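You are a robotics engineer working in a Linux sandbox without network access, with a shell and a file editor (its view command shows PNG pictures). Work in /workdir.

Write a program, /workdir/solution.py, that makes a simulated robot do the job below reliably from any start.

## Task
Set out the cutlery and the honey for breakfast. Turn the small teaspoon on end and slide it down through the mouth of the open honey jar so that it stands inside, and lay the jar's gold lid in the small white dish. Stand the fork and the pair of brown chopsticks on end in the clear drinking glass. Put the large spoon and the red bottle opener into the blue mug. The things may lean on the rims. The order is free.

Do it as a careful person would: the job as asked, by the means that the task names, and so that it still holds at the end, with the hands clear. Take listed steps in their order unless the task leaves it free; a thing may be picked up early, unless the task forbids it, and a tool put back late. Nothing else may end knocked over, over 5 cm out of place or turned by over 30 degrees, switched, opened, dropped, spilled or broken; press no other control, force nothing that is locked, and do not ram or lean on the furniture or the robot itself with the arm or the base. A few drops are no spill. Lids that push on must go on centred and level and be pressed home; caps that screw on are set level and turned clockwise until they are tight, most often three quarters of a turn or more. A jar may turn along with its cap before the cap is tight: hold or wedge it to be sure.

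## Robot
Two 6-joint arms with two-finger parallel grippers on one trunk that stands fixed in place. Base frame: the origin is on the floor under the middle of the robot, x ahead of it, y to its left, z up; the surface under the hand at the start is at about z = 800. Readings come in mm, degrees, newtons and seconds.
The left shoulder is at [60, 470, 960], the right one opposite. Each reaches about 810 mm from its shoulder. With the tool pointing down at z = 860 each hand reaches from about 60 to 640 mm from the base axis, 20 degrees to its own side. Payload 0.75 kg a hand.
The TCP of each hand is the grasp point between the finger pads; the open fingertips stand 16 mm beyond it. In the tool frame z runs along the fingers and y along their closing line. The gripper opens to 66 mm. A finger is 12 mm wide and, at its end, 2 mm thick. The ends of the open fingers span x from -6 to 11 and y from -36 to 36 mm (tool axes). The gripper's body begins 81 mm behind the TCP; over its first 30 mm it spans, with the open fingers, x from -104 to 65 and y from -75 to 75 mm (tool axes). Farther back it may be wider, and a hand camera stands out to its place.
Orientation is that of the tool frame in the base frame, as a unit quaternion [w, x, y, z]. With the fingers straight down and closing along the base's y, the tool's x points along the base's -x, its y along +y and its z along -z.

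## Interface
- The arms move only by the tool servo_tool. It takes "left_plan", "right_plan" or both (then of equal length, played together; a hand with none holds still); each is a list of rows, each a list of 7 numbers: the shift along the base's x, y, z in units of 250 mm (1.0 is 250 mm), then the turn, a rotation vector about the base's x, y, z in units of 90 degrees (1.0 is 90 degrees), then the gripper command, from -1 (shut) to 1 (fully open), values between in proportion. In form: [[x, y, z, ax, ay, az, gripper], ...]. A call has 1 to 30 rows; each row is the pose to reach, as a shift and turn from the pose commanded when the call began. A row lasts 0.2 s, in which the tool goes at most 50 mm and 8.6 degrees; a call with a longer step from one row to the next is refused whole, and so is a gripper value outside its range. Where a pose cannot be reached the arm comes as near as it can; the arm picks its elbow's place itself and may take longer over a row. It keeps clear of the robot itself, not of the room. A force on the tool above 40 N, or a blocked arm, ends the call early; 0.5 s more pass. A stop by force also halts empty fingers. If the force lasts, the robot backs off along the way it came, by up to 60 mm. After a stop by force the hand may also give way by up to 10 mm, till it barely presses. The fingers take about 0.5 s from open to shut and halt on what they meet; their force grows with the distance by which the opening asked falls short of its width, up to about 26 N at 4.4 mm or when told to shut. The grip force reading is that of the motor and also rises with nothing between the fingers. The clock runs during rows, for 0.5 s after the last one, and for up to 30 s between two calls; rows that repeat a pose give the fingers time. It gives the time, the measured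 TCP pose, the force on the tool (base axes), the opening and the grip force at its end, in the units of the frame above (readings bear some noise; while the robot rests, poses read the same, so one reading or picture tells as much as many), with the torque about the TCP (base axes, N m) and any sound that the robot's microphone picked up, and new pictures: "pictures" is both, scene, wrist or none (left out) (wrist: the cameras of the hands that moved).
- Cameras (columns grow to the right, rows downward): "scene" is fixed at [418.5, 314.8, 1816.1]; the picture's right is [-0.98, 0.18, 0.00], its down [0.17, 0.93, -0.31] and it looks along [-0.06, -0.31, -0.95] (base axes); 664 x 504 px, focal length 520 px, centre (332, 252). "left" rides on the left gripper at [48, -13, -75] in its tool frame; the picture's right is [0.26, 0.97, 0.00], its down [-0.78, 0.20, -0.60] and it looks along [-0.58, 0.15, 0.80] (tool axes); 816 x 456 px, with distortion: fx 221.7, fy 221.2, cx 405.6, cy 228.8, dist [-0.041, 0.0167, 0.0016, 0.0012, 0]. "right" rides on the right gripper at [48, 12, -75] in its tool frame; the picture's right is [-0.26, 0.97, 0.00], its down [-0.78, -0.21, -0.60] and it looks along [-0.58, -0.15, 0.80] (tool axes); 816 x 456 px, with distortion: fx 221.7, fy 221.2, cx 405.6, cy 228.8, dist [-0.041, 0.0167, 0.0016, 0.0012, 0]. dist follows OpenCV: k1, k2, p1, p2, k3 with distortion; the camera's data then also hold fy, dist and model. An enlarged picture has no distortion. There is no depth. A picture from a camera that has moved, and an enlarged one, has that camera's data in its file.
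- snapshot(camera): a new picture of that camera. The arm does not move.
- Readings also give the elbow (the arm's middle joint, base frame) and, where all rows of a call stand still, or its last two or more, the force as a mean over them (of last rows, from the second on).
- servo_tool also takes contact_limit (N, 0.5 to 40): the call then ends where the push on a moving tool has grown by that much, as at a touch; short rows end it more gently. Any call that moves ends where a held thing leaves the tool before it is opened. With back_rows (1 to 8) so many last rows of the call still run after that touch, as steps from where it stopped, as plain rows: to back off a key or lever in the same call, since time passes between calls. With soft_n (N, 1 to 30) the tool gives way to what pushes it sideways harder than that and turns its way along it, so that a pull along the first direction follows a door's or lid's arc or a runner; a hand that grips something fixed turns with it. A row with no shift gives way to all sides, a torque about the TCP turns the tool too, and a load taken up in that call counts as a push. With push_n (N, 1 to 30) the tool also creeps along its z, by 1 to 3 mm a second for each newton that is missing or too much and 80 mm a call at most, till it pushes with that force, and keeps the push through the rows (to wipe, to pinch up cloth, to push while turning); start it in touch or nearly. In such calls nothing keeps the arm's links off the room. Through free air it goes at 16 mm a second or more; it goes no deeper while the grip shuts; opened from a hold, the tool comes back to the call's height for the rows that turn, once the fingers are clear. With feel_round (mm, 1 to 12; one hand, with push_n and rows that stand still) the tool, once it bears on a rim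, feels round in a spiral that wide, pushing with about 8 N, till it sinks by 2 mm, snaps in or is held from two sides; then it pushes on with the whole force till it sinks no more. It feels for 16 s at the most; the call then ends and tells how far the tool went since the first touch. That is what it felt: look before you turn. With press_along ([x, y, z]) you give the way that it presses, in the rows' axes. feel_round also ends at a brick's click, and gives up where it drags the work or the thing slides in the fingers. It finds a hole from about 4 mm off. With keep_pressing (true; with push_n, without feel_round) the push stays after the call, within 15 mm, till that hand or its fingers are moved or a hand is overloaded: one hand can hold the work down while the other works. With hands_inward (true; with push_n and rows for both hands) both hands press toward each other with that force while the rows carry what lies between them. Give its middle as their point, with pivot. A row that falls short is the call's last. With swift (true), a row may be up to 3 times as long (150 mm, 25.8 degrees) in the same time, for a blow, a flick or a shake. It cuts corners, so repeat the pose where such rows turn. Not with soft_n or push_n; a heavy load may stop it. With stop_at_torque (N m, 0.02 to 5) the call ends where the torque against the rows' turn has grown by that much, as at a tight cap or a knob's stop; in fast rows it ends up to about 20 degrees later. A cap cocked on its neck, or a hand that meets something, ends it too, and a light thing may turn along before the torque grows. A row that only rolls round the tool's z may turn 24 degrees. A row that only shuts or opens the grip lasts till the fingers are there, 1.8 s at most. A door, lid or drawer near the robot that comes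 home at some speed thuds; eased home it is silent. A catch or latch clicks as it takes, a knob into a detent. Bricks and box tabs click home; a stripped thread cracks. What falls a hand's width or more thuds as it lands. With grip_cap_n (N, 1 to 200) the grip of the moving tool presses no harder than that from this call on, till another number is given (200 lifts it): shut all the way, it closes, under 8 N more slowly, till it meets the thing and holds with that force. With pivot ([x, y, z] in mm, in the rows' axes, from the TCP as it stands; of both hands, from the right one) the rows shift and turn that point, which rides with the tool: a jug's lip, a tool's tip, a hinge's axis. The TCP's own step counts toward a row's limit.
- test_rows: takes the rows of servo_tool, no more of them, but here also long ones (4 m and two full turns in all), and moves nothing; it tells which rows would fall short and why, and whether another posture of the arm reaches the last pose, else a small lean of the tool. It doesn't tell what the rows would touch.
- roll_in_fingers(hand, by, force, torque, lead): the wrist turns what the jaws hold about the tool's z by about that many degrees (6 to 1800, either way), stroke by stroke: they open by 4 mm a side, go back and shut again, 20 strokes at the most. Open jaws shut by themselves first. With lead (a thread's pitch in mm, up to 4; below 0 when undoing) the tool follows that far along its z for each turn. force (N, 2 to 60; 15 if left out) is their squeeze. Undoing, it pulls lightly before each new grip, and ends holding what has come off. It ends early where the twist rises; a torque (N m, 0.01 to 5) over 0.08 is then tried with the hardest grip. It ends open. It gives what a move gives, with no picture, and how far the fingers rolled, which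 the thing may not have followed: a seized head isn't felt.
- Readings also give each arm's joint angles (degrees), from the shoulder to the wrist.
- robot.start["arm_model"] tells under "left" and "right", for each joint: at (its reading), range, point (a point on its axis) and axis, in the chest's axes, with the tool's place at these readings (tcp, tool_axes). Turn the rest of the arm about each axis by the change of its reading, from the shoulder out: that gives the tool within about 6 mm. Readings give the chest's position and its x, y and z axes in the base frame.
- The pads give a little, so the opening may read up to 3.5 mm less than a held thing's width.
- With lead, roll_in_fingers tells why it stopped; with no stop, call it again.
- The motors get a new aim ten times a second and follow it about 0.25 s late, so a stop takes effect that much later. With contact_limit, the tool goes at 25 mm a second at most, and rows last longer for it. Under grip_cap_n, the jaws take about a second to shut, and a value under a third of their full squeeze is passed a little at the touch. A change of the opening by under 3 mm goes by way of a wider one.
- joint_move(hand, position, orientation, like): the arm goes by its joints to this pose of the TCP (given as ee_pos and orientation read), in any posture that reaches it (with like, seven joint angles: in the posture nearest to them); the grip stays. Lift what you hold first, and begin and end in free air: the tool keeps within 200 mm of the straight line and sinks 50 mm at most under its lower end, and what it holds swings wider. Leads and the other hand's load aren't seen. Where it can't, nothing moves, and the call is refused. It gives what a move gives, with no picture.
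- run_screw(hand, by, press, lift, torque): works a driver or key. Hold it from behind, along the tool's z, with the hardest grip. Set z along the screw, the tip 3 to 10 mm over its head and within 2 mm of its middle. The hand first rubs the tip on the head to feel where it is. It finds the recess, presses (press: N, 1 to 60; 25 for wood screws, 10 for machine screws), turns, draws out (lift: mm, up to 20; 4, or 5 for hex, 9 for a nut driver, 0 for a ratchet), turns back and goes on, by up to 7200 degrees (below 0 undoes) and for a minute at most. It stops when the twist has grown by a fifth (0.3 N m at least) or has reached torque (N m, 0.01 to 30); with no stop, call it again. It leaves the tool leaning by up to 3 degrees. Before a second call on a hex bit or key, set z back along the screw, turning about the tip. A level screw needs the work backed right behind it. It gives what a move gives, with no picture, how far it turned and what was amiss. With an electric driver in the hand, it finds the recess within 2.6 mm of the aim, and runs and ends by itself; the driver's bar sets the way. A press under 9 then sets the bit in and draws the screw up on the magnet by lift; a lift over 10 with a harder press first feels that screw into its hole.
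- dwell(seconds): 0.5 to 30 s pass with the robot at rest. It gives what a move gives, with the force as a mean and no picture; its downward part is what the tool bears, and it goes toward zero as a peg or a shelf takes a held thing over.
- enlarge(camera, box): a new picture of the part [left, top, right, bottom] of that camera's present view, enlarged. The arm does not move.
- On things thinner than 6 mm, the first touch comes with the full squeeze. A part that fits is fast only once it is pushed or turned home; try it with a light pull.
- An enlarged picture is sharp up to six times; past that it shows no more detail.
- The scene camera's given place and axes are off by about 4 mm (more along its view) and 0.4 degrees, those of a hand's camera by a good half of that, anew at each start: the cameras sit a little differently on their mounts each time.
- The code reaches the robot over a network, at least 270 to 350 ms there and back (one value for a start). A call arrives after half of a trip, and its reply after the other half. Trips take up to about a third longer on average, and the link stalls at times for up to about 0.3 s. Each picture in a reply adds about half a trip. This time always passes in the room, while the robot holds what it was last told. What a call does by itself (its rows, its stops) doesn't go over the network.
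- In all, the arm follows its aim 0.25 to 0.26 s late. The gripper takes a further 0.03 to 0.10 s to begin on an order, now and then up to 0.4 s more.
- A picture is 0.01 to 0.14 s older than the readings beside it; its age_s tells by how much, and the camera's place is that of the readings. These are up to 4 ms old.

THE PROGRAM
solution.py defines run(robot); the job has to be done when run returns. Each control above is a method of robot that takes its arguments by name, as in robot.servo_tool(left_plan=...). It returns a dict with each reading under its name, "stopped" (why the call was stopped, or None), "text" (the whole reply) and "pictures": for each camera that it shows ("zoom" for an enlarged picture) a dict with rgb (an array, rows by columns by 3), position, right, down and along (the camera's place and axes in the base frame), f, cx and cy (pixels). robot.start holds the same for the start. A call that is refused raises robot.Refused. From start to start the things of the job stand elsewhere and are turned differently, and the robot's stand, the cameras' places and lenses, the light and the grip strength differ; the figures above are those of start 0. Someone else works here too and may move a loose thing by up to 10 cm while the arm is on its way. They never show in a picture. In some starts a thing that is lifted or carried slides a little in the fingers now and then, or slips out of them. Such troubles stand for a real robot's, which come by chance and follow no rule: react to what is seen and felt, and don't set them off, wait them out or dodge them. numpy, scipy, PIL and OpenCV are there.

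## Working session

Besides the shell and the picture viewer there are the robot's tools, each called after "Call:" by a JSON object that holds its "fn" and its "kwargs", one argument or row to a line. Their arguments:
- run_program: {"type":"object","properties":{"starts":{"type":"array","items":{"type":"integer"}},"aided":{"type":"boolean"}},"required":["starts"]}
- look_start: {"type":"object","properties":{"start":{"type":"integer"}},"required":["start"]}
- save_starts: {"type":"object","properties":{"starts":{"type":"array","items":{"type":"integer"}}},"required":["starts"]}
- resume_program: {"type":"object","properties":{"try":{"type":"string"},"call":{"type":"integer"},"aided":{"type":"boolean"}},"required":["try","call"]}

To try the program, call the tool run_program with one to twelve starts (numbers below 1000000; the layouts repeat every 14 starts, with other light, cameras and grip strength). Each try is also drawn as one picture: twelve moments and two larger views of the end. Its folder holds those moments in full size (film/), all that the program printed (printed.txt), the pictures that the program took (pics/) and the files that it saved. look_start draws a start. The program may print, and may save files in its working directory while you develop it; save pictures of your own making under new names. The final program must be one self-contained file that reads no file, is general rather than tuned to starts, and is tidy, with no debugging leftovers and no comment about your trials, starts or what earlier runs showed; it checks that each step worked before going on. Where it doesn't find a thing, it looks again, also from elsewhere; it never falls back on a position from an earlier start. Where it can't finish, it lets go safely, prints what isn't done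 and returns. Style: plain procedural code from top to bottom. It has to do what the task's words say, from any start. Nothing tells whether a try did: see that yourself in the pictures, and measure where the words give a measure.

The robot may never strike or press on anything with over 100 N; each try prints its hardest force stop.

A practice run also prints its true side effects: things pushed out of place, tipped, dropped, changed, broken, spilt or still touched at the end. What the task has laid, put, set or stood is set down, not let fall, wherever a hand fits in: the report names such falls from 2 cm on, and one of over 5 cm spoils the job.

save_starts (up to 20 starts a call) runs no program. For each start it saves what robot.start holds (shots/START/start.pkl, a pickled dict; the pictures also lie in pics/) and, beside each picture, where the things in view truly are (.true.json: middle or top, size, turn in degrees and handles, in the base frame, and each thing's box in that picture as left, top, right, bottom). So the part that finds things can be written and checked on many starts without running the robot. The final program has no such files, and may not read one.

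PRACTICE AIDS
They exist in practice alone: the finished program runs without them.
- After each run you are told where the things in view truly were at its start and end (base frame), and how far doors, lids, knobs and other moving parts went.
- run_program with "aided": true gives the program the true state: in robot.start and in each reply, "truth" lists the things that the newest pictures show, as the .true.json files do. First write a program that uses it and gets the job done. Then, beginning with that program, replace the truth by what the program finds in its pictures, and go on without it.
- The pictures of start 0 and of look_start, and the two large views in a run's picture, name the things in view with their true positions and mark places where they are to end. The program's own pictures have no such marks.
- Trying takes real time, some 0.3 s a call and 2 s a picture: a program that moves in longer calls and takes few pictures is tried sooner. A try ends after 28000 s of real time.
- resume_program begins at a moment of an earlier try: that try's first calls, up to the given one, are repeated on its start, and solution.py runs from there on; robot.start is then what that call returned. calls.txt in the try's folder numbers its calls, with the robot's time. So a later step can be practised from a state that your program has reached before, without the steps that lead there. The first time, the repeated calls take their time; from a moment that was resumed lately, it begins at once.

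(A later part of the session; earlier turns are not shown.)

```bash
cd /workdir && cat src/40_find.py src/50_space.py
```

```text
# ---------------------------------------------------------------- finding the things

CELL = 2.0
# The things in the order in which they are sought, each with the least agreement that counts as seeing it.
CONVINCING = {"lid": 0.25, "mug": 0.22, "dish": 0.25, "bottle opener": 0.22, "jar": 0.14, "glass": 0.13,
              "chopsticks": 0.28, "large spoon": 0.28, "fork": 0.28, "teaspoon": 0.27}


def top_view(views):
    """Edges and colours of the counter, from views that were taken from one place."""
    colours, seen = mosaic(views, plane(MAP_AREA, CELL / 2))
    field = edge_field(colours, 1.0) * cv2.erode(seen.astype(np.uint8), np.ones((7, 7), np.uint8))[..., None]
    background = state["background"] if views[0]["camera"] == "scene" and "background" in state else 0 * field
    return {"eye": place(camera_pose(views[0])), "colours": cv2.blur(colours, (3, 3)),
            "field": cv2.GaussianBlur(field, (0, 0), 1.4) - background * seen[..., None]}


def learn_background(views):
    """Note the edges that belong to none of the things, so that they mislead no later search."""
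    top = top_view(views)
    for name, pose in state["things"].items():
        balls = body(name, pose)
        for spot, radius in zip(top_pixels(top, balls[:, :3]), balls[:, 3]):
            cv2.circle(top["field"], spot.astype(int).tolist(), int(radius + 12), (0, 0), -1)
    state["background"] = top["field"]


def top_pixels(top, points):
    """The pixels of a top view at which points above the counter appear."""
    eye = top["eye"]
    spots = eye[:2] + (points[..., :2] - eye[:2]) * (eye[2] - TABLE) / (eye[2] - points[..., 2:])
    return ((spots - MAP_AREA[::2]) / (CELL / 2))[..., ::-1]


def telltale(name, top, pose):
    """Whether a thing at this pose has its own colour, and the pose, with the mug's handle turned to where it is blue."""
    rings = np.vstack([radius * heading(np.arange(0, 360, 15)) for radius in (14, 20, 25)])
    spots = {"lid": rings + 14 * UP, "dish": rings + 20 * UP, "jar": rings / 2 + 88 * UP,
             "bottle opener": spine("bottle opener", np.arange(8, 85, 4)),
             "chopsticks": [(x, y, 6) for x in range(90, 220, 10) for y in range(-7, 8, 2)],
             "mug": [(x, y, z) for x, z in ((71, 42), (71, 54), (68, 65), (62, 73), (54, 77)) for y in (-3, 0, 3)]}
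    if name not in spots:
        return True, pose
    poses = pose @ spin("z", np.arange(0, 360, 3) if name == "mug" else [0])
    r, g, b = np.moveaxis(pick(top["colours"], top_pixels(top, carried(poses, spots[name]))) + 3, -1, 0)
    gold, white = (r > 1.2 * b) & (g > 1.1 * b), (r > 85) & (g > 85) & (b > 85)
    red, brown, blue = (r > 1.22 * g) & (r > 1.22 * b), (r > 1.1 * g) & (r > 1.1 * b), (b > 1.3 * r) & (b > g + 14)
    share = {"lid": gold, "dish": white, "jar": red, "bottle opener": red, "chopsticks": brown, "mug": blue}[name].mean(-1)
    return share.max() > (0.12 if name == "chopsticks" else 0.4), poses[share.argmax()]


def candidates(name, top, area):
    """The poses in an area at which a thing's outline best meets the edges of a top view, the best first."""
    strokes = outline(name, 1e5 * UP)
    weights = np.ones(len(strokes))
    if name in CUTLERY:
        # An edge that runs on beyond the ends belongs to something else.
        beyond = [[(x, y, 3), (x + 1, y, 3)] for y in (-4, 4) for d in (10, 18, 26, 34) for x in (-d, length(name) + d)]
        strokes, weights = np.vstack([strokes, beyond]), np.r_[weights, np.full(len(beyond), -2.0)]
    centre = middle(name) * [1, 1, 0]
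    spots, slopes = strokes.mean(1) - centre, bearing(strokes[:, 0] - strokes[:, 1])
    heights = 4 * np.rint(spots[:, 2] / 4) if name in CUTLERY else np.rint(spots[:, 2] / 2) * 2
    pad = int(norm(spots[:, :2], axis=1).max() / CELL) + 2
    grid = plane(np.add(area, pad * CELL * np.array([-1, 1, -1, 1])), CELL)
    rows, columns = np.array(grid.shape[:2]) - 2 * pad
    fields = {z: pick(top["field"], top_pixels(top, grid + z * UP)) for z in set(heights)}
    layers = {(z, k): field @ np.float32(heading(30 * k)[:2] * [-1, 1]) for z, field in fields.items() for k in range(12)}

    best, best_yaw = np.full((rows, columns), -99, np.float32), np.zeros((rows, columns))
    for yaw in range(0, 360, 3) if name in CUTLERY else [0]:
        total = np.zeros((rows, columns), np.float32)
        cells = np.rint(carried(spin("z", yaw), spots)[:, :2] / CELL).astype(int) + pad
        for (i, j), z, k, weight in zip(cells, heights, np.rint((slopes + yaw) / 15).astype(int) % 12, weights):
            cv2.scaleAdd(layers[z, k][i:i + rows, j:j + columns], weight, total, total)
        best_yaw[total > best] = yaw
        best = np.maximum(best, total)
    peaks = np.argwhere((best >= cv2.dilate(best, np.ones((9, 9)))) & (best > 0))
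    return [(shift(grid[i + pad, j + pad]) @ spin("z", best_yaw[i, j]) @ shift(-centre), best[i, j] / np.sum(weights > 0))
            for i, j in peaks[np.argsort(-best[tuple(peaks.T)])[:40]]]


def body(name, pose):
    """Balls that fill a thing at this pose."""
    if name in WALLS:
        _, radius, height = WALLS[name]
        return np.array([np.r_[place(pose) + z * UP, radius] for z in np.linspace(10, max(10, height - 20), 4)])
    return balls_at(pose, thing_balls(name))


def explained(name, pose, top, others):
    """Whether most of what would be a thing at this pose is, in the top view, one of the other things."""
    mine = top_pixels(top, body(name, pose)[:, :3])
    covered = np.zeros(len(mine), bool)
    for other, where in others.items():
        balls = body(other, where)
        covered |= np.any(cdist(mine, top_pixels(top, balls[:, :3])) * CELL / 2 < balls[:, 3] + 4, 1)
    return covered.mean() > 0.45


def lying_spread(name, size):
    return [size, size, 0, 0, 0, size / 2 if name in CUTLERY else 0]


def find(name, top, area, others, views, doubt=0.0):
    """The pose of a thing on the counter, as a top view suggests it and the views bear it out, or None."""
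    found = []
    for pose, rough in candidates(name, top, area):
        if len(found) == 5 or rough < (0.75 * found[0][2] if found else 0.7 * (CONVINCING[name] + doubt)):
            break
        if telltale(name, top, pose)[0] and not explained(name, pose, top, others):
            found.append(fit(name, views, pose, lying_spread(name, 3)) + (rough,))
    pose, agreement, _ = max(found, key=lambda entry: entry[1] + entry[2], default=(None, 0, 0))
    note(name, [(round(f[1], 2), round(float(f[2]), 2)) for f in found], level=1)  # DEV
    return telltale(name, top, pose)[1] if agreement > CONVINCING[name] + doubt else None


def fallen(name, rough, views):
    """The pose near a rough one of a thing that may lie face down or propped up, and its agreement with the views."""
    centre = carried(rough, [middle(name)])[0]
    spread = np.array([12, 12, 5, 14 if name in ("lid", "bottle opener") else 6, 14, 6 if name in CUTLERY else 0.0])
    found = []
    for face_down in (False, True) if name in TWO_FACED else (False,):
        plain = raised(lying(name, face_down), -TABLE)

        def poses(numbers):
            pose = shift(centre + numbers[..., :3]) @ spin("z", bearing(rough[:3, 0])) @ turn(numbers[..., 3:]) @ plain
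            return raised(grounded(name, pose), np.abs(numbers[..., 2]))

        def score(guesses, level):
            return rate(witnesses, poses(guesses), level) - 0.01 * np.sum(np.tanh(np.abs(guesses / (spread + 1e-6)))[:, 2:5], -1)

        witnesses = witnesses_of(views, name, poses(0 * spread))
        if witnesses:
            best, agreement = search(score, spread, (0, 0, 0, 1, 1, 1, 2, 2, 2, 3, 3, 3, 3), 5000, 600)
            found.append((poses(best), agreement))
    note("fallen", name, [round(float(f[1]), 2) for f in found])  # DEV
    return max(found, key=lambda entry: entry[1], default=(rough, 0.0))


def standing(name, end, views):
    """The pose in which a piece, with that end down, leans in its vessel, and its agreement with the views."""
    vessel = GOALS[name]
    centre, (inner, _, height) = place(state["things"][vessel]), WALLS[vessel]
    foot, shaft = spine(name, np.array([length(name), length(name) - 95] if end == 1 else [0, 95]))
    along_x = spin("y", np.degrees(np.arctan2(*(shaft - foot)[[2, 0]]))) @ shift(-foot)
    spread = np.array([180, 180, 12, 8, 6, 5.0])

    def poses(numbers):
        azimuth, roll, out, aside, lift, slack = numbers.T
        low = np.stack([np.clip(out - 14, -inner, 10), np.clip(aside, -25, 25), FLOOR[vessel] + np.abs(lift)], -1)
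        way = np.stack([inner - 2 - np.abs(slack), 0 * slack, height + 0 * slack], -1) - low
        return (shift(centre) @ spin("z", azimuth) @ shift(low) @ spin("z", bearing(way))
                @ spin("y", angle_between(way, UP) - 90) @ spin("x", roll) @ along_x)

    def score(guesses, level):
        return rate(witnesses, poses(guesses), level) - 0.004 * np.sum((guesses / spread)[:, 2:] ** 2, -1)

    sunk = -1 if vessel == "glass" else 60
    witnesses = witnesses_of(views, name, poses(0 * spread), (-1, length(name) - sunk) if end == 1 else (sunk, 999), anywhere=True)
    best, agreement = search(score, spread, (0, 0, 0, 0, 1, 1, 1, 1, 2, 2, 2, 2), 8000, 1000)
    return poses(best), agreement
# ---------------------------------------------------------------- free space

JOINT_RANGE = np.array([[-120, -98, 28, -169, 24, -169], [120, 64, 165, 169, 116, 169]], float)
WALLS = {"jar": (23, 35, 96), "glass": (34, 39.5, 92), "mug": (35, 39.5, 95), "dish": (39, 42.5, 30), "lid": (-99, 30, 14)}
CLUTTER_HEIGHT = 50.0
PINCH = np.array([2.0, 0.0, 12.0])

# Balls (x, y, z, radius) in the tool's frame. A finger's y counts from its pad.
FINGER = np.array([(2, 2, 12, 5), (2, 4, 1, 8), (-5, 8, -15, 10), (6, 8, -15, 10), (-11, 11, -32, 13), (10, 11, -32, 13),
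                   (-17, 13, -50, 15), (14, 13, -50, 15), (-11, 13, -68, 16), (10, 13, -68, 16)], float)
PALM = np.array([(0, y, -88, 17) for y in range(-64, 65, 16)]
                + [(-12, 0, -115, 35), (-12, 0, -150, 35), (-92, -8, -116, 27), (-92, 8, -116, 27), (-62, 0, -118, 27),
                   (53, -14, -84, 18), (53, 14, -84, 18), (35, 0, -100, 20), (0, 0, -168, 46), (0, 0, -200, 48)], float)


def balls_at(pose, balls):
    centres = carried(pose, balls[:, :3])
    return np.concatenate([centres, np.broadcast_to(balls[:, 3:], centres.shape[:-1] + (1,))], -1)


def thing_balls(name):
    """Balls that fill a piece of cutlery, the lid or the mug's handle, in the thing's frame."""
    if name == "lid":
        return np.array([np.r_[22 * heading(a)[:2], 7, 7.5] for a in range(0, 360, 30)])
    if name == "mug":
        return np.array([(x, 0, z, 12) for x in (50, 66) for z in (28, 44, 60, 76)], float)
    x = np.linspace(4, length(name) - 4, 16)
    width, _, below, above = sections(name, x)
    radius = np.maximum(np.minimum(width, 6), np.maximum(width / 2.5, (below + above) / 2))
    rows = [np.c_[spine(name, x) + side * (width - radius)[:, None] * [0, 1, 0], radius][width > radius + 1] for side in (1, -1)]
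    return np.vstack([np.c_[spine(name, x), radius]] + rows)


def arm_balls(hand, q, gap):
    """Balls that fill the fingers, the rest of the hand and the forearm, in that order."""
    elbow, wrist, tool = links(hand, q)
    finger = FINGER + [0, gap / 2, 0, 0]
    forearm = np.stack([wrist + t * (elbow - wrist) for t in (0.2, 0.4, 0.6, 0.8, 1)], -2)
    return np.concatenate([balls_at(tool, np.vstack([finger, finger * [1, -1, 1, 1], PALM])),
                           np.concatenate([forearm, 0 * forearm[..., :1] + 42], -1)], -2)


def distances(balls, obstacles):
    """Each ball's distance from the nearest of the obstacles, which are balls too; far ones come out as 99."""
    room = np.full(balls.shape[:-1], 99.0)
    reach = balls[..., 3:] + obstacles[:, 3].max() + 40
    near = np.all((balls[..., :3] > obstacles[:, :3].min(0) - reach) & (balls[..., :3] < obstacles[:, :3].max(0) + reach), -1)
    if near.any():
        room[near] = (cdist(balls[near][:, :3], obstacles[:, :3]) - obstacles[:, 3]).min(1) - balls[near][:, 3]
    return room


def from_things(balls, without=()):
    """The least distance between these balls and the things on the counter."""
    room = np.full(balls.shape[:-1], 99.0)
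    low = balls[..., 2] - balls[..., 3] < TABLE + 280
    part, least = balls[low], room[low]
    for name, pose in state["things"].items():
        if name in without:
            continue
        if name in WALLS:
            inner, outer, height = WALLS[name]
            radius = np.hypot(*(part[:, :2] - place(pose)[:2]).T)
            out, up = np.maximum(inner - radius, radius - outer), part[:, 2] - place(pose)[2] - height
            wall = np.hypot(np.maximum(out, 0), np.maximum(up, 0)) + np.minimum(np.maximum(out, up), 0)
            least = np.minimum(least, wall - part[:, 3])
        if name in CUTLERY or name == "mug":
            least = np.minimum(least, distances(part, balls_at(pose, thing_balls(name))))
    room[low] = least
    return room.min(-1)


def inland(points):
    """How far points lie within the stretch of the counter on which the things were first seen."""
    low, high = state["stretch"]
    return np.minimum(points[..., :2] - low, high - points[..., :2]).min(-1)


def from_vessels(points):
    """How far points are, seen from above, from the middle of the nearest vessel."""
    vessels = np.array([place(state["things"][name])[:2] for name in FLOOR if name in state["things"]])
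    return norm(points[..., None, :2] - vessels, axis=-1).min(-1)


def clearance(hand, q, gap, without=()):
    """Room round the arm at each row of joint angles; the fingers' distance from the counter is not counted."""
    balls = arm_balls(hand, q, gap)
    x, y, z, r = np.moveaxis(balls, -1, 0)
    row = min([place(state["things"][name])[0] for name in FLOOR if name in state["things"]], default=0)
    floor = np.where(x + r > row, TABLE + CLUTTER_HEIGHT, TABLE + 10)
    room = np.minimum(np.minimum(770 - x, 620 - np.abs(y)), np.where(np.arange(len(r.T)) < 2 * len(FINGER), 999, z - floor)) - r
    other = OTHER[hand]
    stands = np.array([np.r_[SHOULDER[h] - drop * UP, 85] for h in HANDS for drop in (20, 110)])
    arm = arm_balls(other, joints(other), FULL_OPENING) + [0, 0, 0, 12]
    robot = np.minimum(distances(balls, arm).min(-1), distances(balls[..., :-5, :], stands).min(-1))
    return np.minimum(np.minimum(room.min(-1), robot), from_things(balls, without))


def joint_room(hand, q):
    """Degrees to the nearest end of the range that the program uses."""
    q = q - state["errors"][hand]
    return np.minimum(q - JOINT_RANGE[0], JOINT_RANGE[1] - q).min(-1)


def shortfall(value, wanted):
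    """Zero where the value is at least what is wanted, one where it is zero, and growing as a square."""
    return np.maximum(1 - value / wanted, 0) ** 2


def route(hand, goal, gap, held=None):
    """A short, smooth and free path of joint angles to the goal, or None. held is (name, pose in the hand)."""
    start = joints(hand)
    without = held[:1] if held else ()
    other = arm_balls(OTHER[hand], joints(OTHER[hand]), FULL_OPENING)

    def paths(bends, count):
        t = np.linspace(0, 1, count)[:, None]
        return start + t * (goal - start) + np.sin(np.pi * t * [1, 2, 3]) @ bends.reshape(-1, 3, 6)

    def room_along(q):
        tool = forward(hand, q)
        room = np.minimum(clearance(hand, q, gap, without), place(tool)[..., 2] - TABLE - 18)
        if not held:
            return room, place(tool)
        balls = balls_at(tool @ held[1], thing_balls(held[0]))
        free = np.minimum((balls[..., 2] - balls[..., 3] - TABLE).min(-1), distances(balls, other).min(-1))
        return np.minimum(room, np.minimum(free, from_things(balls, without))), balls[..., :3].mean(-2)

    def score(bends, _):
        q = paths(bends, 22)
        room, track = room_along(q)
        steps = np.diff(track, axis=1)
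        cost = (np.sum(np.diff(q, axis=1) ** 2, (1, 2)) / 1000 + np.sum(steps ** 2, (1, 2)) / (1000 if held else 8000)
                + np.sum(shortfall(room, 35) + 10 * shortfall(room, 14) + 3 * shortfall(joint_room(hand, q), 3), 1))
        if held:
            # A load keeps low and over the free part of the counter for as long as it can.
            cost += np.mean(track[..., 2] / 25 + 25 * shortfall(from_vessels(track), 160) + 15 * shortfall(inland(track), 70), 1)
        return -cost

    for size in (0, 1, 2):
        spread = size * np.outer([1, 0.5, 0.3], [8, 10, 12, 15, 15, 15]).ravel()
        bends = search(score, spread, range(6 + 4 * size), 200 * size, 80 * size)[0] if size else spread
        q = paths(bends, 120)[0]
        room = room_along(q)[0]
        wanted = min(room[0] - 2, room[-1] - 2, 8 if size else 35)
        if room.min() >= wanted and joint_room(hand, q).min() >= min(joint_room(hand, start), 0) - 2 and (size or not held):
            return q
    return None


def line(hand, a, b):
    """Joint angles along the straight way from pose a to pose b."""
    t = np.linspace(0, 1, 12)[:, None]
    return inverse(hand, shift(place(a) + t * (place(b) - place(a))) @ turn(t * turn_between(a, b)) @ shift(-place(a)) @ a)


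# ---------------------------------------------------------------- moving

def droop(hand, q):
    """By how much each joint rests off its command through weight, and by how much more or less through friction."""
    def energy(q):
        elbow, wrist, tool = links(hand, q)
        return 9.81e-3 * (0.9 * carried(tool, [[-20, 0, -110]])[..., 0, 2] + 0.48 * wrist[..., 2] + 0.89 * elbow[..., 2])

    torque = (energy(q[..., None, :]) - energy(q[..., None, :] + 0.01 * np.eye(6))) / np.radians(0.01)
    return ([0, 0.29, 0.35, 0, 0, 0] + torque * [0, 0.135, 0, 0.7, 0.22, 0],
            0.85 * ([0.2, 0.54, 0.5, 0.18, 0.4, 0.3] + np.abs(torque) * [0, 0.075, 0, 0, 0, 0]))


def at_rest(hand):
    """The command under which an arm stays where it is and presses on nothing."""
    q = joints(hand)
    return q - state["errors"][hand] - droop(hand, q)[0]


def command(robot, hand, commands, pace, rest):
    """Send a hand along a path of commanded joint angles, in rows of even length; False if the move was stopped."""
    arm, tools = state["arms"][hand], forward(hand, commands)
    rows_needed = np.r_[0, np.cumsum(np.maximum(norm(np.diff(place(tools), axis=0), axis=1) / 30,
                                                norm(turn_between(tools[:-1], tools[1:]), axis=1) / 6))] / pace
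    marks = np.linspace(0, rows_needed[-1], int(rows_needed[-1]) + 2)[1:]
    stops = np.array([np.interp(marks, rows_needed, column) for column in commands.T]).T
    stops = np.vstack([stops] + [stops[-1]] * rest)
    for part in np.array_split(stops, -(-len(stops) // 30)):
        base, tools = forward(hand, arm["aim"]), forward(hand, part)
        rows = np.c_[(place(tools) - place(base)) / 250, turn_between(base, tools) / 90,
                     np.full(len(part), 2 * arm["gap"] / FULL_OPENING - 1)]
        state["reply"] = robot.servo_tool(**{hand + "_plan": rows.tolist()})
        arm["aim"] = part[-1]
        if state["reply"]["stopped"]:
            arm.update(aim=at_rest(hand), slack=np.zeros(6))
            return False
    return True


def follow(robot, hand, path, gap=None, pace=1.0, rest=2):
    """Take the hand along a path of true joint angles, with the fingers at gap; False if the move was stopped."""
    arm = state["arms"][hand]
    q = np.vstack([joints(hand), path])
    q = np.array([np.interp(np.linspace(0, len(q) - 1, 600), np.arange(len(q)), column) for column in q.T]).T
    sag, friction = droop(hand, q)
    slack = [arm["slack"]]
    for step in np.diff(q, axis=0):
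        slack.append(np.clip(slack[-1] + step / 0.06, -1, 1))
    ahead = q + friction * slack - sag
    arm.update(gap=arm["gap"] if gap is None else gap, slack=slack[-1])
    return command(robot, hand, arm["aim"] + ahead - ahead[0], pace, rest)


def ease(robot, hand):
    """Stop pressing on what the hand has met."""
    state["arms"][hand]["slack"] = np.zeros(6)
    command(robot, hand, np.array([state["arms"][hand]["aim"], at_rest(hand)]), 1.0, 1)


def reach(robot, hand, tool, gap=None, pace=0.6, within=3.0):
    """Go straight to a pose of the tool and correct till it is reached; False if the move was stopped."""
    for attempt in range(4):
        now = hand_pose(hand)
        if attempt and norm(place(tool) - place(now)) < within and norm(turn_between(now, tool)) < within * 0.6:
            break
        if not follow(robot, hand, line(hand, now, tool)[1:], gap, pace):
            return False
    return True


def travel(robot, hand, goal, gap=None, held=None):
    """Go to these joint angles round all that is in the way; False if there is no way or the move was stopped."""
    path = route(hand, goal, max(opening(hand), gap or 0), held)
    return path is not None and follow(robot, hand, path[1:], gap, 0.8 if held else 1.2)


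def set_fingers(robot, hand, gap):
    """Open or shut the fingers; a stop halts them, so they are then told once more."""
    return any(follow(robot, hand, joints(hand), gap, rest=4) for _ in range(2))


def parking(hand):
    return tool_pose([270, -SIDE[hand] * 480, 1060], SIDE[hand] * 30, 10)


def park(robot, hand):
    """Take an empty hand out of the scene camera's way."""
    goal = inverse(hand, parking(hand))
    return np.abs(goal - joints(hand)).max() < 4 or travel(robot, hand, goal)


def park_both(robot):
    for hand in sorted(HANDS, key=lambda hand: place(hand_pose(hand))[2]):
        park(robot, hand)
```

```bash
cd /workdir && cat src/60_plan.py src/70_look.py
```

```text
# ---------------------------------------------------------------- planning

# Where a piece may be held: which end goes down (1 the head, -1 the handle), the grip's distance from the
# handle's end, and a cost. HANDHOLDS are such distances for only moving it on the counter.
HOLDS = {"teaspoon": [(1, 27, 0), (1, 36, 0.3), (1, 18, 0.8)],
         "bottle opener": [(1, 30, 0), (1, 20, 0.3)],
         "large spoon": [(1, 72, 0), (1, 54, 0), (1, 36, 0.8), (-1, 112, 0.5)],
         "fork": [(1, 84, 0), (1, 66, 0), (1, 48, 0.8)],
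         "chopsticks": [(1, 112, 0), (1, 92, 0.2), (-1, 112, 0.2), (-1, 128, 0.5)]}
HANDHOLDS = {"teaspoon": (12, 27, 42, 57, 70, 118), "bottle opener": (15, 30, 45, 60, 75, 124),
             "large spoon": (15, 35, 55, 75, 95, 160), "fork": (15, 35, 55, 70, 85, 150),
             "chopsticks": (12, 50, 92, 112, 140, 170, 200)}
LOOK_HEIGHT, LIFT, RIM_GAP, DROP, BACK_OFF = 90.0, 35.0, 26.0, 4.0, 70.0
IMPOSSIBLE = 1000.0


def barred(allowed):
    return np.where(allowed, 0, IMPOSSIBLE)


def breadth(name, x):
    return 2 * ROUND["lid"][1][0] if name == "lid" else 2 * float(sections(name, x)[0])


def grip_point(name, pose, x):
    return carried(pose, [spine(name, x) if name in CUTLERY else 7 * UP])[0]


def tip_height(name, pose, x):
    """How far over the counter the lower fingertip grips; it has to touch the counter only for a part that lies low."""
    height = grip_point(name, pose, x)[2] - TABLE
    return max(height - 1, 5) if name == "lid" else max(height - 11, 2) if height >= 8 else 0


def slope(name, pose, azimuth):
    """By how many degrees a thing at this pose rises toward the azimuth."""
    if name in CUTLERY:
        return np.degrees(np.arctan2(pose[2, 0], pose[:3, 0] @ heading(azimuth)) + np.pi / 2) % 180 - 90
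    return -np.degrees(np.arctan(pose[:3, 2] @ heading(azimuth) / pose[2, 2]))


def grasp_pose(name, pose, hold):
    """The tool's pose for a hold on a thing that lies at this pose."""
    azimuth = hold["azimuth"] if name == "lid" else bearing(hold["end"] * pose[:3, 0])
    tool = spin("z", azimuth) @ spin("x", hold["bank"]) @ tool_pose(np.zeros(3), 0, hold["tilt"] + slope(name, pose, azimuth), hold["roll"])
    tips = carried(tool, [(x, y * hold["gap"] / 2, 16) for x in (-4, 8) for y in (-1, 1)])
    height = TABLE + tip_height(name, pose, hold["x"]) - tips[:, 2].min()
    return shift(np.r_[(grip_point(name, pose, hold["x"]) - axes(tool) @ PINCH)[:2], height]) @ tool


def holds_on(name, pose, anywhere):
    """The ways to hold a thing, each with a cost. With anywhere, they are only meant for moving it on the counter."""
    if name == "lid":
        return [dict(azimuth=azimuth, tilt=tilt, roll=roll, bank=0, gap=FULL_OPENING, end=0, x=0,
                     cost=abs(tilt) / 20 + (slope(name, pose, azimuth + 90) / 6) ** 2)
                for azimuth in range(0, 360, 20) for tilt, roll in ((0, 0), (14, 0), (14, 180), (26, 0), (26, 180))]
    places, tilts = HOLDS[name], (-22, -12, -3, 6, 14, 22, 30)
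    if anywhere:
        places = [(1, x, (4 * (x / length(name) - 0.45)) ** 2) for x in HANDHOLDS[name]]
        tilts = range(-42, 43, 12)
    holds = []
    for end, x, cost in places:
        height = grip_point(name, pose, x)[2] - TABLE
        # Banking lifts one fingertip, which would then miss a thin part that lies low.
        widest = 19 if height >= 10 else 10 if height >= 8 or name == "chopsticks" else 0
        holds += [dict(end=end, x=x, tilt=tilt, roll=roll, bank=bank, gap=round(breadth(name, x) + (22 if bank == 0 else 16)),
                       cost=cost + ((tilt - 14 * (not anywhere)) / 22) ** 2 + (bank / min(9, 1.1 * height + 0.1)) ** 2 + 3 * shortfall(height, 3))
                  for tilt in tilts for roll in (0, 180) for bank in (0, -10, 10, -19, 19) if abs(bank) <= widest]
    return holds


def grasps(name, pose, anywhere=False):
    """The holds that a hand can take on a thing at this pose, each with its cost; the best comes first."""
    holds = holds_on(name, pose, anywhere)
    tools = np.array([grasp_pose(name, pose, hold) for hold in holds])
    found = []
    for hand in HANDS:
        q = inverse(hand, raised(tools[:, None], np.array([0, LIFT, LOOK_HEIGHT])))
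        spare = np.where(np.ptp(q, axis=1).max(-1) < 60, joint_room(hand, q).min(-1), -1)
        for gap in {hold["gap"] for hold in holds}:
            ok = np.flatnonzero((spare > 0) & [hold["gap"] == gap for hold in holds])
            for k, room in zip(ok, clearance(hand, q[ok], gap, [name]).min(-1)):
                if room > (2 if anywhere else 5):
                    cost = holds[k]["cost"] + 6 * shortfall(room, 16) + 2 * shortfall(spare[k], 10)
                    found.append(dict(holds[k], hand=hand, tool=tools[k], lifted=q[k, 1], cost=cost))
    return sorted(found, key=lambda hold: hold["cost"])


def ends(name, end):
    """The middle of the part that goes down first, and the direction toward it, in a piece's frame."""
    low, high = (spine(name, x) for x in (length(name) - 22, 10)[::end])
    return low, unit(low - high)


def settings(name, hold, in_hand):
    """Poses of the tool that would leave a held thing in its vessel, with their costs."""
    vessel = GOALS[name]
    bottom = place(state["things"][vessel]) + (FLOOR[vessel] + DROP) * UP
    if name == "lid":
        return shift(bottom + 3 * UP) @ spin("z", np.arange(0, 360, 15)) @ inv(in_hand), np.zeros(24)
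    shared = any(GOALS[other] == vessel for other in state["done"])
    spots = [(0, 0)] + ([(r, a) for r in (11, 20) for a in range(0, 360, 45)] if shared else [(8, 180)] * (vessel != "jar"))
    o = options(azimuth=np.arange(-150, 151, 12.5), lean=(0, 7) if vessel == "jar" else (0, 11, 19), spot=np.arange(len(spots)))
    low, down = ends(name, hold["end"])
    tools = tool_pose(np.zeros(3), o["azimuth"], 90 - hold["tilt"] - o["lean"], 180 - hold["roll"])
    now = axes(tools @ in_hand) @ down
    wanted = -unit(UP + np.tan(np.radians(o["lean"]))[:, None] * heading(o["azimuth"]))
    tools = turn(unit(np.cross(now, wanted)) * angle_between(now, wanted)[:, None]) @ tools
    radius, angle = np.array(spots)[o["spot"]].T
    target = bottom + radius[:, None] * heading(o["azimuth"] + angle)
    balls = balls_at(tools @ in_hand, thing_balls(name))
    offset = np.c_[carried(tools @ in_hand, [low])[:, 0, :2], (balls[..., 2] - balls[..., 3]).min(-1)]
    return shift(target - offset) @ tools, ((o["lean"] - o["lean"].max()) / (12 if hold["end"] == 1 else 9)) ** 2


def release_gap(name, hold):
    """An opening that lets a thing go and cannot catch the part of it that stands above the fingers."""
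    if name == "lid":
        return breadth(name, 0) + 4
    upper = np.linspace(hold["x"], 0 if hold["end"] == 1 else length(name))
    return max(breadth(name, hold["x"]) + 24, 2 * sections(name, upper)[0].max() + 12)


def placing(name, hold, in_hand, start, near=0.0, limit=IMPOSSIBLE):
    """The best way to put a held thing into its vessel, coming from the joint angles start, or None.

    It tells the tool's poses above the rim, at the release and drawn back. near favours ways close to start.
    """
    hand, vessel = hold["hand"], GOALS[name]
    down, cost = settings(name, hold, in_hand)
    rise = WALLS[vessel][2] - FLOOR[vessel] - DROP + RIM_GAP
    away = 0 * place(down) + 50 * UP if name == "lid" else 10 * UP - BACK_OFF * unit(down[:, :3, 2] * [1, 1, 0])
    steps = np.stack([0 * away + t * rise * UP for t in (1, 0.75, 0.5, 0.25, 0)] + [away / 2, away], 1)
    tools = shift(steps) @ down[:, None]
    q = inverse(hand, tools)
    spare, change = joint_room(hand, q).min(-1), norm(q[:, 0] - start, axis=-1)
    # With the elbow nearly straight, the joints' friction reads as a force that stops the arm.
    cost = (cost + 2 * shortfall(spare, 10) + 10 * shortfall(q[:, :5, 2].min(-1) - 20, 35) + (change / 170) ** 2 + near * change
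            + barred((spare > 0) & (np.abs(np.diff(q, axis=1)).max((1, 2)) < 25)))
    best = None
    for part in np.array_split(np.argsort(cost), len(cost) // 80 + 1):
        if cost[part[0]] >= limit:
            break
        inside = from_things(balls_at(tools[part, :5] @ in_hand, thing_balls(name)), [name]).min(-1)
        cost[part] += 5 * shortfall(inside, 12) + barred(inside > -3)
        part = part[cost[part] < limit]
        room = clearance(hand, q[part], release_gap(name, hold), [name, vessel] if name == "lid" else [name]).min(-1)
        cost[part] += 5 * shortfall(room, 22) + barred(room > 3)
        if cost[part].min(initial=limit) < limit:
            k = part[cost[part].argmin()]
            best, limit = {"above": tools[k, 0], "down": tools[k, 4], "back": tools[k, 6], "joints": q[k], "cost": cost[k]}, cost[k]
            best["room"] = room[cost[part].argmin()]  # DEV
    return best


def best_plan(name, pose, count=40):
    """The cheapest pair of a hold and a placing for a thing that lies at this pose, or None."""
    best, limit = None, IMPOSSIBLE
    for hold in grasps(name, pose)[:count]:
        if hold["cost"] > limit - 1:
            break
        way = placing(name, hold, inv(hold["tool"]) @ pose, hold["lifted"], limit=limit - hold["cost"])
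        if way:
            limit = hold["cost"] + way["cost"]
            best = {"hold": hold, "way": way, "cost": limit}
    return best


def better_place(name, hold):
    """A free place on the counter where a thing can be laid with this hold, and from which it can be served; or None."""
    o = options(x=np.arange(290, 500, 30), y=np.arange(-330, 400, 40), yaw=np.arange(0, 360, 30))
    plain, moves = lying(name, state["things"][name][2, 2] < 0), shift(np.c_[o["x"], o["y"], 0 * o["x"]]) @ spin("z", o["yaw"])
    poses = moves @ plain
    balls = balls_at(poses, thing_balls(name))
    free = (from_things(balls, [name]) > 25) & (inland(balls[..., :3]).min(-1) > 0)
    q = inverse(hold["hand"], raised((moves @ grasp_pose(name, plain, hold))[:, None], np.array([0, LOOK_HEIGHT])))
    ok = np.flatnonzero(free & (joint_room(hold["hand"], q).min(-1) > 3))
    ok = ok[clearance(hold["hand"], q[ok], hold["gap"], [name]).min(-1) > 8]
    found = []
    for k in random.permutation(ok)[:40]:
        plan = best_plan(name, poses[k], 6)
        if plan:
            found.append((plan["cost"] + (norm(q[k, 1] - hold["lifted"]) / 100) ** 2, k))
        if len(found) == 8:
            break
    return poses[min(found)[1]] if found else None


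def relocation(name):
    """A hold with which a thing can be moved to a better place, and that place; or two Nones."""
    holds = grasps(name, state["things"][name], anywhere=True)
    for hold in holds[:2] + holds[2::len(holds) // 4 + 1]:
        pose = better_place(name, hold)
        if pose is not None:
            return hold, pose
    return None, None


def viewpoint(hand, targets, tilts=(45, 58, 70), worker=None, across=np.zeros(3)):
    """Joint angles from which a hand's camera sees the targets, best along the direction across, or None.

    worker holds the balls of the other arm in the postures that it is going to take.
    """
    worker = arm_balls(OTHER[hand], joints(OTHER[hand]), FULL_OPENING) if worker is None else worker
    o = options(azimuth=np.arange(-170, 171, 10), tilt=tilts, distance=(240, 300, 370, 450), roll=(0, 180))
    sight = tool_pose(np.zeros(3), o["azimuth"], o["tilt"], o["roll"])
    eyes = targets.mean(0) - o["distance"][:, None] * sight[:, :3, 2]
    q = inverse(hand, shift(eyes) @ sight @ spin("y", 20) @ shift([-48, 0, 75]))
    ok = joint_room(hand, q) > 2
    q, eyes, sight, distance = q[ok], eyes[ok], sight[ok, :3, 2], o["distance"][ok]
    if not len(q):
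        return None
    room = np.minimum(clearance(hand, q, FULL_OPENING), distances(arm_balls(hand, q, FULL_OPENING), worker).min(-1) - 20)
    rays = targets[:, None] + np.linspace(45, 240, 10)[:, None] * unit(eyes[:, None] - targets)[:, :, None]
    rays = np.concatenate([rays, 0 * rays[..., :1]], -1)
    free = np.minimum(distances(rays, worker).min(-1), from_things(rays))
    cost = (4 * shortfall(room, 40) + 4 * shortfall(free, 12).clip(0, 1).mean(-1) + distance / 300 + 2 * (1 - np.abs(sight @ across))
            + norm(q - joints(hand), axis=-1) / 200 + barred(room > 15))
    return q[cost.argmin()] if cost.min() < IMPOSSIBLE else None
# ---------------------------------------------------------------- looking round

SEARCH_AREA = (230, 720, -480, 500)
# Poses of the left hand from which its camera sees the counter: place, azimuth and tilt. The right hand mirrors them.
LOOKOUTS = (([430, 250, 1000], 0, -25), ([480, 100, 1000], 80, -20), ([480, 200, 1010], -130, -20),
            ([400, 200, 1020], -30, 30), ([520, 250, 1000], -90, 10), ([380, 130, 1020], 40, -10))


def around(name, pose, margin):
    """Points that enclose a thing with a margin."""
    balls = body(name, pose)
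    return (balls[:, None, :3] + (balls[:, None, 3:] + margin) * np.vstack([np.eye(3), -np.eye(3)])).reshape(-1, 3)


def scene_tiles(robot, fine):
    """Enlarged pictures of the scene camera that cover the counter."""
    areas = ([(x - 150, x + 151, y - 140, y + 141) for x in (350, 640) for y in (-380, -125, 130, 390)] if fine
             else [(230, 700, y - 170, y + 171) for y in (-270, 20, 310)])
    return [close_up(robot, "scene", plane(area, 10)) for area in areas]


def lookouts(robot):
    """Take each hand round its lookouts, giving its camera's view at each."""
    for hand in HANDS:
        s = -SIDE[hand]
        for (x, y, z), azimuth, tilt in LOOKOUTS:
            for rise in (0, 70):
                q = inverse(hand, tool_pose([x, s * y, z + rise], s * azimuth, tilt))
                if joint_room(hand, q) > 0 and clearance(hand, q, FULL_OPENING) > 25 and travel(robot, hand, q, FULL_OPENING):
                    yield snapshot(robot, hand)
                    break
        park(robot, hand)


def others_than(name):
    """The poses of all other things, except those that are in this one."""
    return {other: pose for other, pose in state["things"].items()
            if other != name and not (other in state["done"] and GOALS[other] == name)}


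def in_vessel(name, end, views):
    """The pose that a thing would have in its vessel, and whether the views show it there."""
    if name == "lid":
        pose, agreement = fit(name, views, state["things"]["dish"] @ shift((FLOOR["dish"] + 1) * UP), [4, 4, 2, 3, 3, 0])
    else:
        pose, agreement = standing(name, end, views)
    note("in vessel", name, "%.2f" % agreement, versus(name, pose))  # DEV
    keep("in vessel", (name, end, views, state["things"], pose, last_truth()))  # DEV
    return pose, agreement > (0.25 if name == "lid" else 0.14 if "before" in views[0] else 0.22)


def over_rim(vessel):
    """Points above a vessel's mouth, where what stands in it shows."""
    return place(state["things"][vessel]) + np.outer(WALLS[vessel][2] + np.array([0, 35, 85]), UP)


def surroundings(vessel):
    """Points that enclose a vessel and all that may lean out of it or be held over it."""
    reach, height = {"dish": (60, 80), "jar": (60, 270)}.get(vessel, (125, 230))
    return place(state["things"][vessel]) + np.vstack([55 * heading(np.arange(0, 360, 45)),
                                                       reach * heading(np.arange(0, 360, 45)) + height * UP])


def aligned(view, vessel):
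    """A hand camera's view with its direction corrected so that the vessel is where it is known to be."""
    eye, pose = camera_pose(view), state["things"][vessel]
    seen, agreement = fit(vessel, [view], pose, [0, 0, 0, 0.6, 0.6, 0], eye)
    note("aligned %.2f" % agreement, turn_between(pose, seen))  # DEV
    return dict(view, mount=view["mount"] @ inv(eye) @ pose @ inv(seen) @ eye) if agreement > CONVINCING[vessel] else view


def look_round(robot, points, targets, tilts):
    """Close views of the points from above and from a place of each hand that sees the targets."""
    park_both(robot)
    views = [close_up(robot, "scene", points)]
    for hand in HANDS:
        q = viewpoint(hand, targets, tilts)
        if q is not None and travel(robot, hand, q, FULL_OPENING):
            views.append(close_up(robot, hand, points))
        park(robot, hand)
    return views


def inspect(robot, name):
    """Whether a thing is seen in its vessel from above and from both sides; its pose there is then noted."""
    vessel = GOALS[name]
    scene, *sides = look_round(robot, surroundings(vessel), over_rim(vessel), (45, 58, 70))
    pose, there = in_vessel(name, state["handled"][name], [scene] + [aligned(view, vessel) for view in sides])
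    if there:
        state["things"][name] = pose
    return there


def examine(robot, name, rough):
    """How a thing lies that may have turned over or rest on something; None if it is not near its rough pose."""
    if rough is None:
        return None
    views = look_round(robot, around(name, rough, 35), body(name, rough)[:16:4, :3] + 15 * UP, (25, 38, 50))
    pose, agreement = fallen(name, rough, views)
    note("examined", name, "%.2f" % agreement, round(place(pose)[2] - TABLE), pose[2, :3] * 57.3, versus(name, pose))  # DEV
    keep("fallen", (name, rough, views, state["things"], pose, last_truth()))  # DEV
    return pose if agreement > 0.23 else None


def locate(robot, names, top, views, doubt=0.0):
    """Seek things in a top view, first round where they were; gives those that are not found."""
    things, missing = state["things"], []
    for name in names:
        pose, areas = None, [SEARCH_AREA]
        if name in things:
            x, y, _ = carried(things[name], [middle(name)])[0]
            areas.insert(0, (x - 120, x + 120, y - 120, y + 120))
        if name in things and name in FLOOR:
            pose, agreement = fit(name, views, things[name], lying_spread(name, 3))
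            note("again", name, "%.2f" % agreement, level=1)  # DEV
            pose = pose if agreement > CONVINCING[name] else None
        for area in areas:
            if pose is None and name in state["handled"]:
                pose = examine(robot, name, find(name, top, area, others_than(name), views, doubt - 0.07))
            elif pose is None:
                pose = find(name, top, area, others_than(name), views, doubt)
        if pose is None:
            missing.append(name)
            continue
        for piece in state["done"]:
            if GOALS[piece] == name:
                things[piece] = shift(place(pose) - place(things[name])) @ things[piece]
        things[name] = pose
    return missing


def survey(robot, names):
    """Find these things anew, with more and more effort; what stays missing is forgotten."""
    park_both(robot)
    missing, views = names, []
    for fine in (False, True):
        if missing:
            views = scene_tiles(robot, fine)
            missing = locate(robot, missing, top_view(views), views)
    state["done"] += [name for name in missing if name in state["handled"] and inspect(robot, name)]
    missing = [name for name in missing if name not in state["done"]]
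    for view in lookouts(robot) if missing else ():
        views.append(view)
        missing = locate(robot, missing, top_view([view]), views, 0.03)
        if not missing:
            break
    park_both(robot)
    for name in missing:
        state["things"].pop(name, None)
    note("survey", "missing" * bool(missing), *missing, *[versus(name, state["things"][name], 8) for name in names if name in state["things"]])  # DEV


def strays(robot, names):
    """Those of these things that should be in their vessels and yet are seen on the counter, with their poses."""
    park_both(robot)
    views = scene_tiles(robot, False)
    top = top_view(views)
    found = {name: find(name, top, SEARCH_AREA, state["things"], views, 0.1) for name in names}
    keep("strays", (views, state["things"], state["background"]))  # DEV
    note("strays", [name for name, pose in found.items() if pose is not None])  # DEV
    return {name: pose for name, pose in found.items() if pose is not None}
```

```bash
cd /workdir && cat dev/wrap.py dev/build.py dev/t56.py dev/m.sh dev/n.sh dev/ed.py; ls runs dev
```

```text
import pickle as _pickle, time as _time, traceback as _tb, weakref as _weak, resource as _res
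np.set_printoptions(precision=1, suppress=True, linewidth=200)
_T0 = _time.time()
_SPENT, _TRUTH, _SEEN, _N = {}, {}, {}, [0, 0]
_run = run
_NOTES = open('notes.txt', 'w')
_FILE = open('log.pkl', 'wb')
def note(*a, level=0):
    print('[%d t=%.0f w=%.0f]' % (_N[0], state.get('reply', {}).get('t', 0), _time.time() - _T0), ' ' * 4 * level, *[x for x in a if not isinstance(x, str) or x], flush=True, file=_NOTES)
NAMES={'teaspoon':'teaspoon','spoon':'large spoon','fork':'fork','bottle opener':'bottle opener','chopsticks':'chopsticks','honey jar':'jar','tumbler':'glass','mug':'mug','dip dish':'dish','lid':'lid'}
def last_truth():
    return list(_TRUTH.values())
def versus(name, pose, above=0):
    for t in last_truth():
        if NAMES.get(t['name']) == name and 'centre' in t:
            c = {'lid': [0, 0, 7], 'dish': [0, 0, 15], 'jar': [0, 0, 48], 'glass': [0, 0, 46], 'mug': [18.5, 0, 47]}.get(name) or [length(name) / 2, 0, {'teaspoon': 7, 'large spoon': 9, 'fork': 11, 'bottle opener': 11.5, 'chopsticks': 4.3}[name]]
            d = carried(pose, [c])[0] - t['centre']
            return '%s%s' % (name[:4] if above else 'err', d) if norm(d) > above else ''
    return ''
def _pack(o):
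    if isinstance(o, dict): return {k: _pack(v) for k, v in o.items() if k not in ('field', 'fields')}
    if isinstance(o, (list, tuple)): return type(o)(_pack(v) for v in o)
    if isinstance(o, np.ndarray) and o.size > 100000 and o.dtype == np.uint8:
        ref, k = _SEEN.get(id(o), (lambda: None, 0))
        if ref() is not o:
            k = _N[1] = _N[1] + 1; _SEEN[id(o)] = _weak.ref(o), k
            _pickle.dump(('image', k, o), _FILE)
        return '@image %d' % k
    return o
def _log(*e):
    e = _pack(e); _pickle.dump(e, _FILE); _FILE.flush()
    if e[0] != 'keep' and not isinstance(e[2], str):
        for t in e[2].get('truth') or []:
            if t['name'] in NAMES: _TRUTH[t['name'], 'top' in t] = t
def keep(tag, obj):
    _log('keep', tag, obj)
class _Rec:
    def __init__(s, r):
        s._r = r; s.start = r.start; s.Refused = r.Refused
        _log('start', {}, r.start)
    def __getattr__(s, n):
        f = getattr(s._r, n)
        def g(**k):
            t0 = _time.time(); _N[0] += 1
            try:
                r = f(**k)
            except s.Refused as e:
                _log(n, k, str(e)); note('REFUSED', n, e); raise
            key = n[:5]; _SPENT[key] = _SPENT.get(key, np.zeros(2)) + [1, _time.time() - t0]
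            _log(n, k, r)
            if r.get('stopped'): note('stopped', n, r['stopped'][:110])
            return r
        return g
def run(robot):
    try:
        _run(_Rec(robot))
    except Exception:
        print(_tb.format_exc()); note(_tb.format_exc())
    note('spent', *['%s %d/%ds' % (k, *v) for k, v in _SPENT.items()], 'cpu %.0f' % _time.process_time(), 'MB %d' % (_res.getrusage(0).ru_maxrss / 1000))
import sys as _sys
_travel, _DROPS, _RNG = travel, {}, []
def travel(robot, hand, goal, gap=None, held=None):
    if not _RNG: _RNG.append(np.random.default_rng(int(robot.start['pictures']['scene']['rgb'].sum()) + SALT))
    rng = _RNG[0]
    if held and _sys._getframe(1).f_code.co_name == 'put_in' and _DROPS.get(held[0], 0) < 2 and rng.random() < SABOTAGE / (1 + _DROPS.get(held[0], 0)):
        path = route(hand, goal, max(opening(hand), gap or 0), held)
        if path is None: return False
        _DROPS[held[0]] = _DROPS.get(held[0], 0) + 1
        k = int(rng.integers(20, 114))
        if follow(robot, hand, path[1:k], None, 0.8, rest=0):
            note('PRACTICE DROP', held[0], k, carried(hand_pose(hand) @ held[1], [middle(held[0])])[0])
            follow(robot, hand, path[k:k + 2], min(66, opening(hand) + 9), rest=3)
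            set_fingers(robot, hand, 0)
        return False
    return _travel(robot, hand, goal, gap, held)
"""build.py final | dev [main-file] : put solution.py together from src/"""
import sys, glob
mode = sys.argv[1]
parts = sorted(glob.glob('/workdir/src/*.py'))
if len(sys.argv) > 2:
    parts = [p for p in parts if not p.endswith('90_main.py')] + [sys.argv[2]]
text = '\n\n\n'.join(open(p).read().strip('\n') for p in parts) + '\n'
if mode == 'final':
    text = ''.join(l for l in text.splitlines(True) if not l.rstrip().endswith('# DEV'))
else:
    import os
    text += open('/workdir/dev/wrap.py').read() + 'SABOTAGE, SALT = %s, %s\n' % (os.environ.get('SAB', 0), os.environ.get('SALT', 0))
open('/workdir/solution.py', 'w').write(text)
exec(open('/workdir/dev/lib.py').read())
ims=[]
for d in sys.argv[1:]:
    L=load(d); state['errors']=kept(L,'errors')[-1]
    K=[k for k in kept(L,'in hand') if k[0]=='large spoon']
    ih=K[0][3]
    for name,views,tool,old,pose,things,truth in K[:3]:
        state['things']=things; hand=views[0]['camera']
        hand_pose=lambda h: tool
        opening=lambda h: views[0]['arms'][hand][1]
        ih=seen_in_hand(name,{'hand':hand,'in hand':ih,'x':114,'end':-1},views); print('   foot',lowest(name,tool@ih)-place(things['mug']),'was',lowest(name,pose)-place(things['mug']))
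        for v in views: ims.append(draw(v,[(name,tool@ih,(0,255,0))],size=(200,200),margin=40))
    del L
save('a',sheet(ims,6))
#!/bin/bash
# m.sh RUN: the notes of a run, very short
grep -v '\]     ' /workdir/runs/$1/notes.txt | grep -v 'aligned\| look \| vessel 0\| way \| survey$\|in hand\| foot \|calibrated\| fallen \| first$\|lifted 0.[2-9]' | sed "s/ t=[0-9]* w=[0-9]*//; s/np.float64//g; s/array//g; s/[{}'(),:]//g; s/\(\.[0-9][0-9]\)[0-9]*/\1/g; s/  */ /g; s/PRACTICE //; s/ cost/ c/g; s/ tilt/ t/; s/ roll/ r/; s/ bank/ b/; s/ hand / /; s/ end / e/; s/ shut \([0-9.]* [0-9.]*\).*/ shut \1/" | cut -c1-110 | awk '{k=$0; sub(/^\[[0-9]*\]/,"",k); if(k!=p) print; p=k}'
#!/bin/bash
# n.sh RUN [pattern]: the notes of a run, short
grep -v '\]     ' /workdir/runs/$1/notes.txt | grep -v "${2:-aligned\| look \| vessel 0\| way \| survey$}" | sed 's/ w=[0-9]*//; s/np.float64//g; s/array//g' | cut -c1-140
def sub(path, old, new, count=1):
    s = open(path).read()
    assert s.count(old) >= 1, (path, old)
    open(path, 'w').write(s.replace(old, new, count))
def between(path, a, b, new):
    s = open(path).read()
    i = s.index(a); j = s.index(b, i) if b else len(s)
    open(path, 'w').write(s[:i] + new + s[j:])
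BASE, CALIB, SHAPES, FIND, SPACE, PLAN, LOOK, MAIN = ['/workdir/src/%s.py' % n for n in '10_base 20_calib 30_shapes 40_find 50_space 60_plan 70_look 90_main'.split()]
dev:
__pycache__
build.py
data
e1.py
e2.py
e3.py
e4.py
e5.py
e6.py
ed.py
err4.pkl
exp1.py
exp2.py
exp3.py
kin.py
lib.py
loc1.pkl
loc3.pkl
loc6.pkl
m.sh
mk1.py
n.sh
t1.py
t10.py
t11.py
t12.py
t13.py
t14.py
t15.py
t16.py
t17.py
t18.py
t19.py
t2.py
t20.py
t21.py
t22.py
t23.py
t24.py
t25.py
t26.py
t27.py
t28.py
t29.py
t3.py
t30.py
t31.py
t32.py
t4.py
t40.py
t41.py
t42.py
t43.py
t44.py
t45.py
t46.py
t47.py
t48.py
t49.py
t5.py
t50.py
t51.py
t52.py
t53.py
t54.py
t55.py
t56.py
t6.py
t7.py
t8.py
t9.py
tiles.pkl
vis.py
wrap.py

runs:
002_start0
003_start1
003_start3
003_start6
004_start0
005_start0
006_start0
006_start1
007_start10
007_start11
007_start12
007_start13
007_start2
007_start3
007_start4
007_start5
007_start6
007_start7
007_start8
007_start9
008_start2
008_start3
009_start14
009_start15
009_start17
009_start24
010_start16
010_start18
010_start19
010_start20
010_start21
010_start22
010_start23
010_start31
011_start0
011_start12
011_start5
011_start9
012_start0
```

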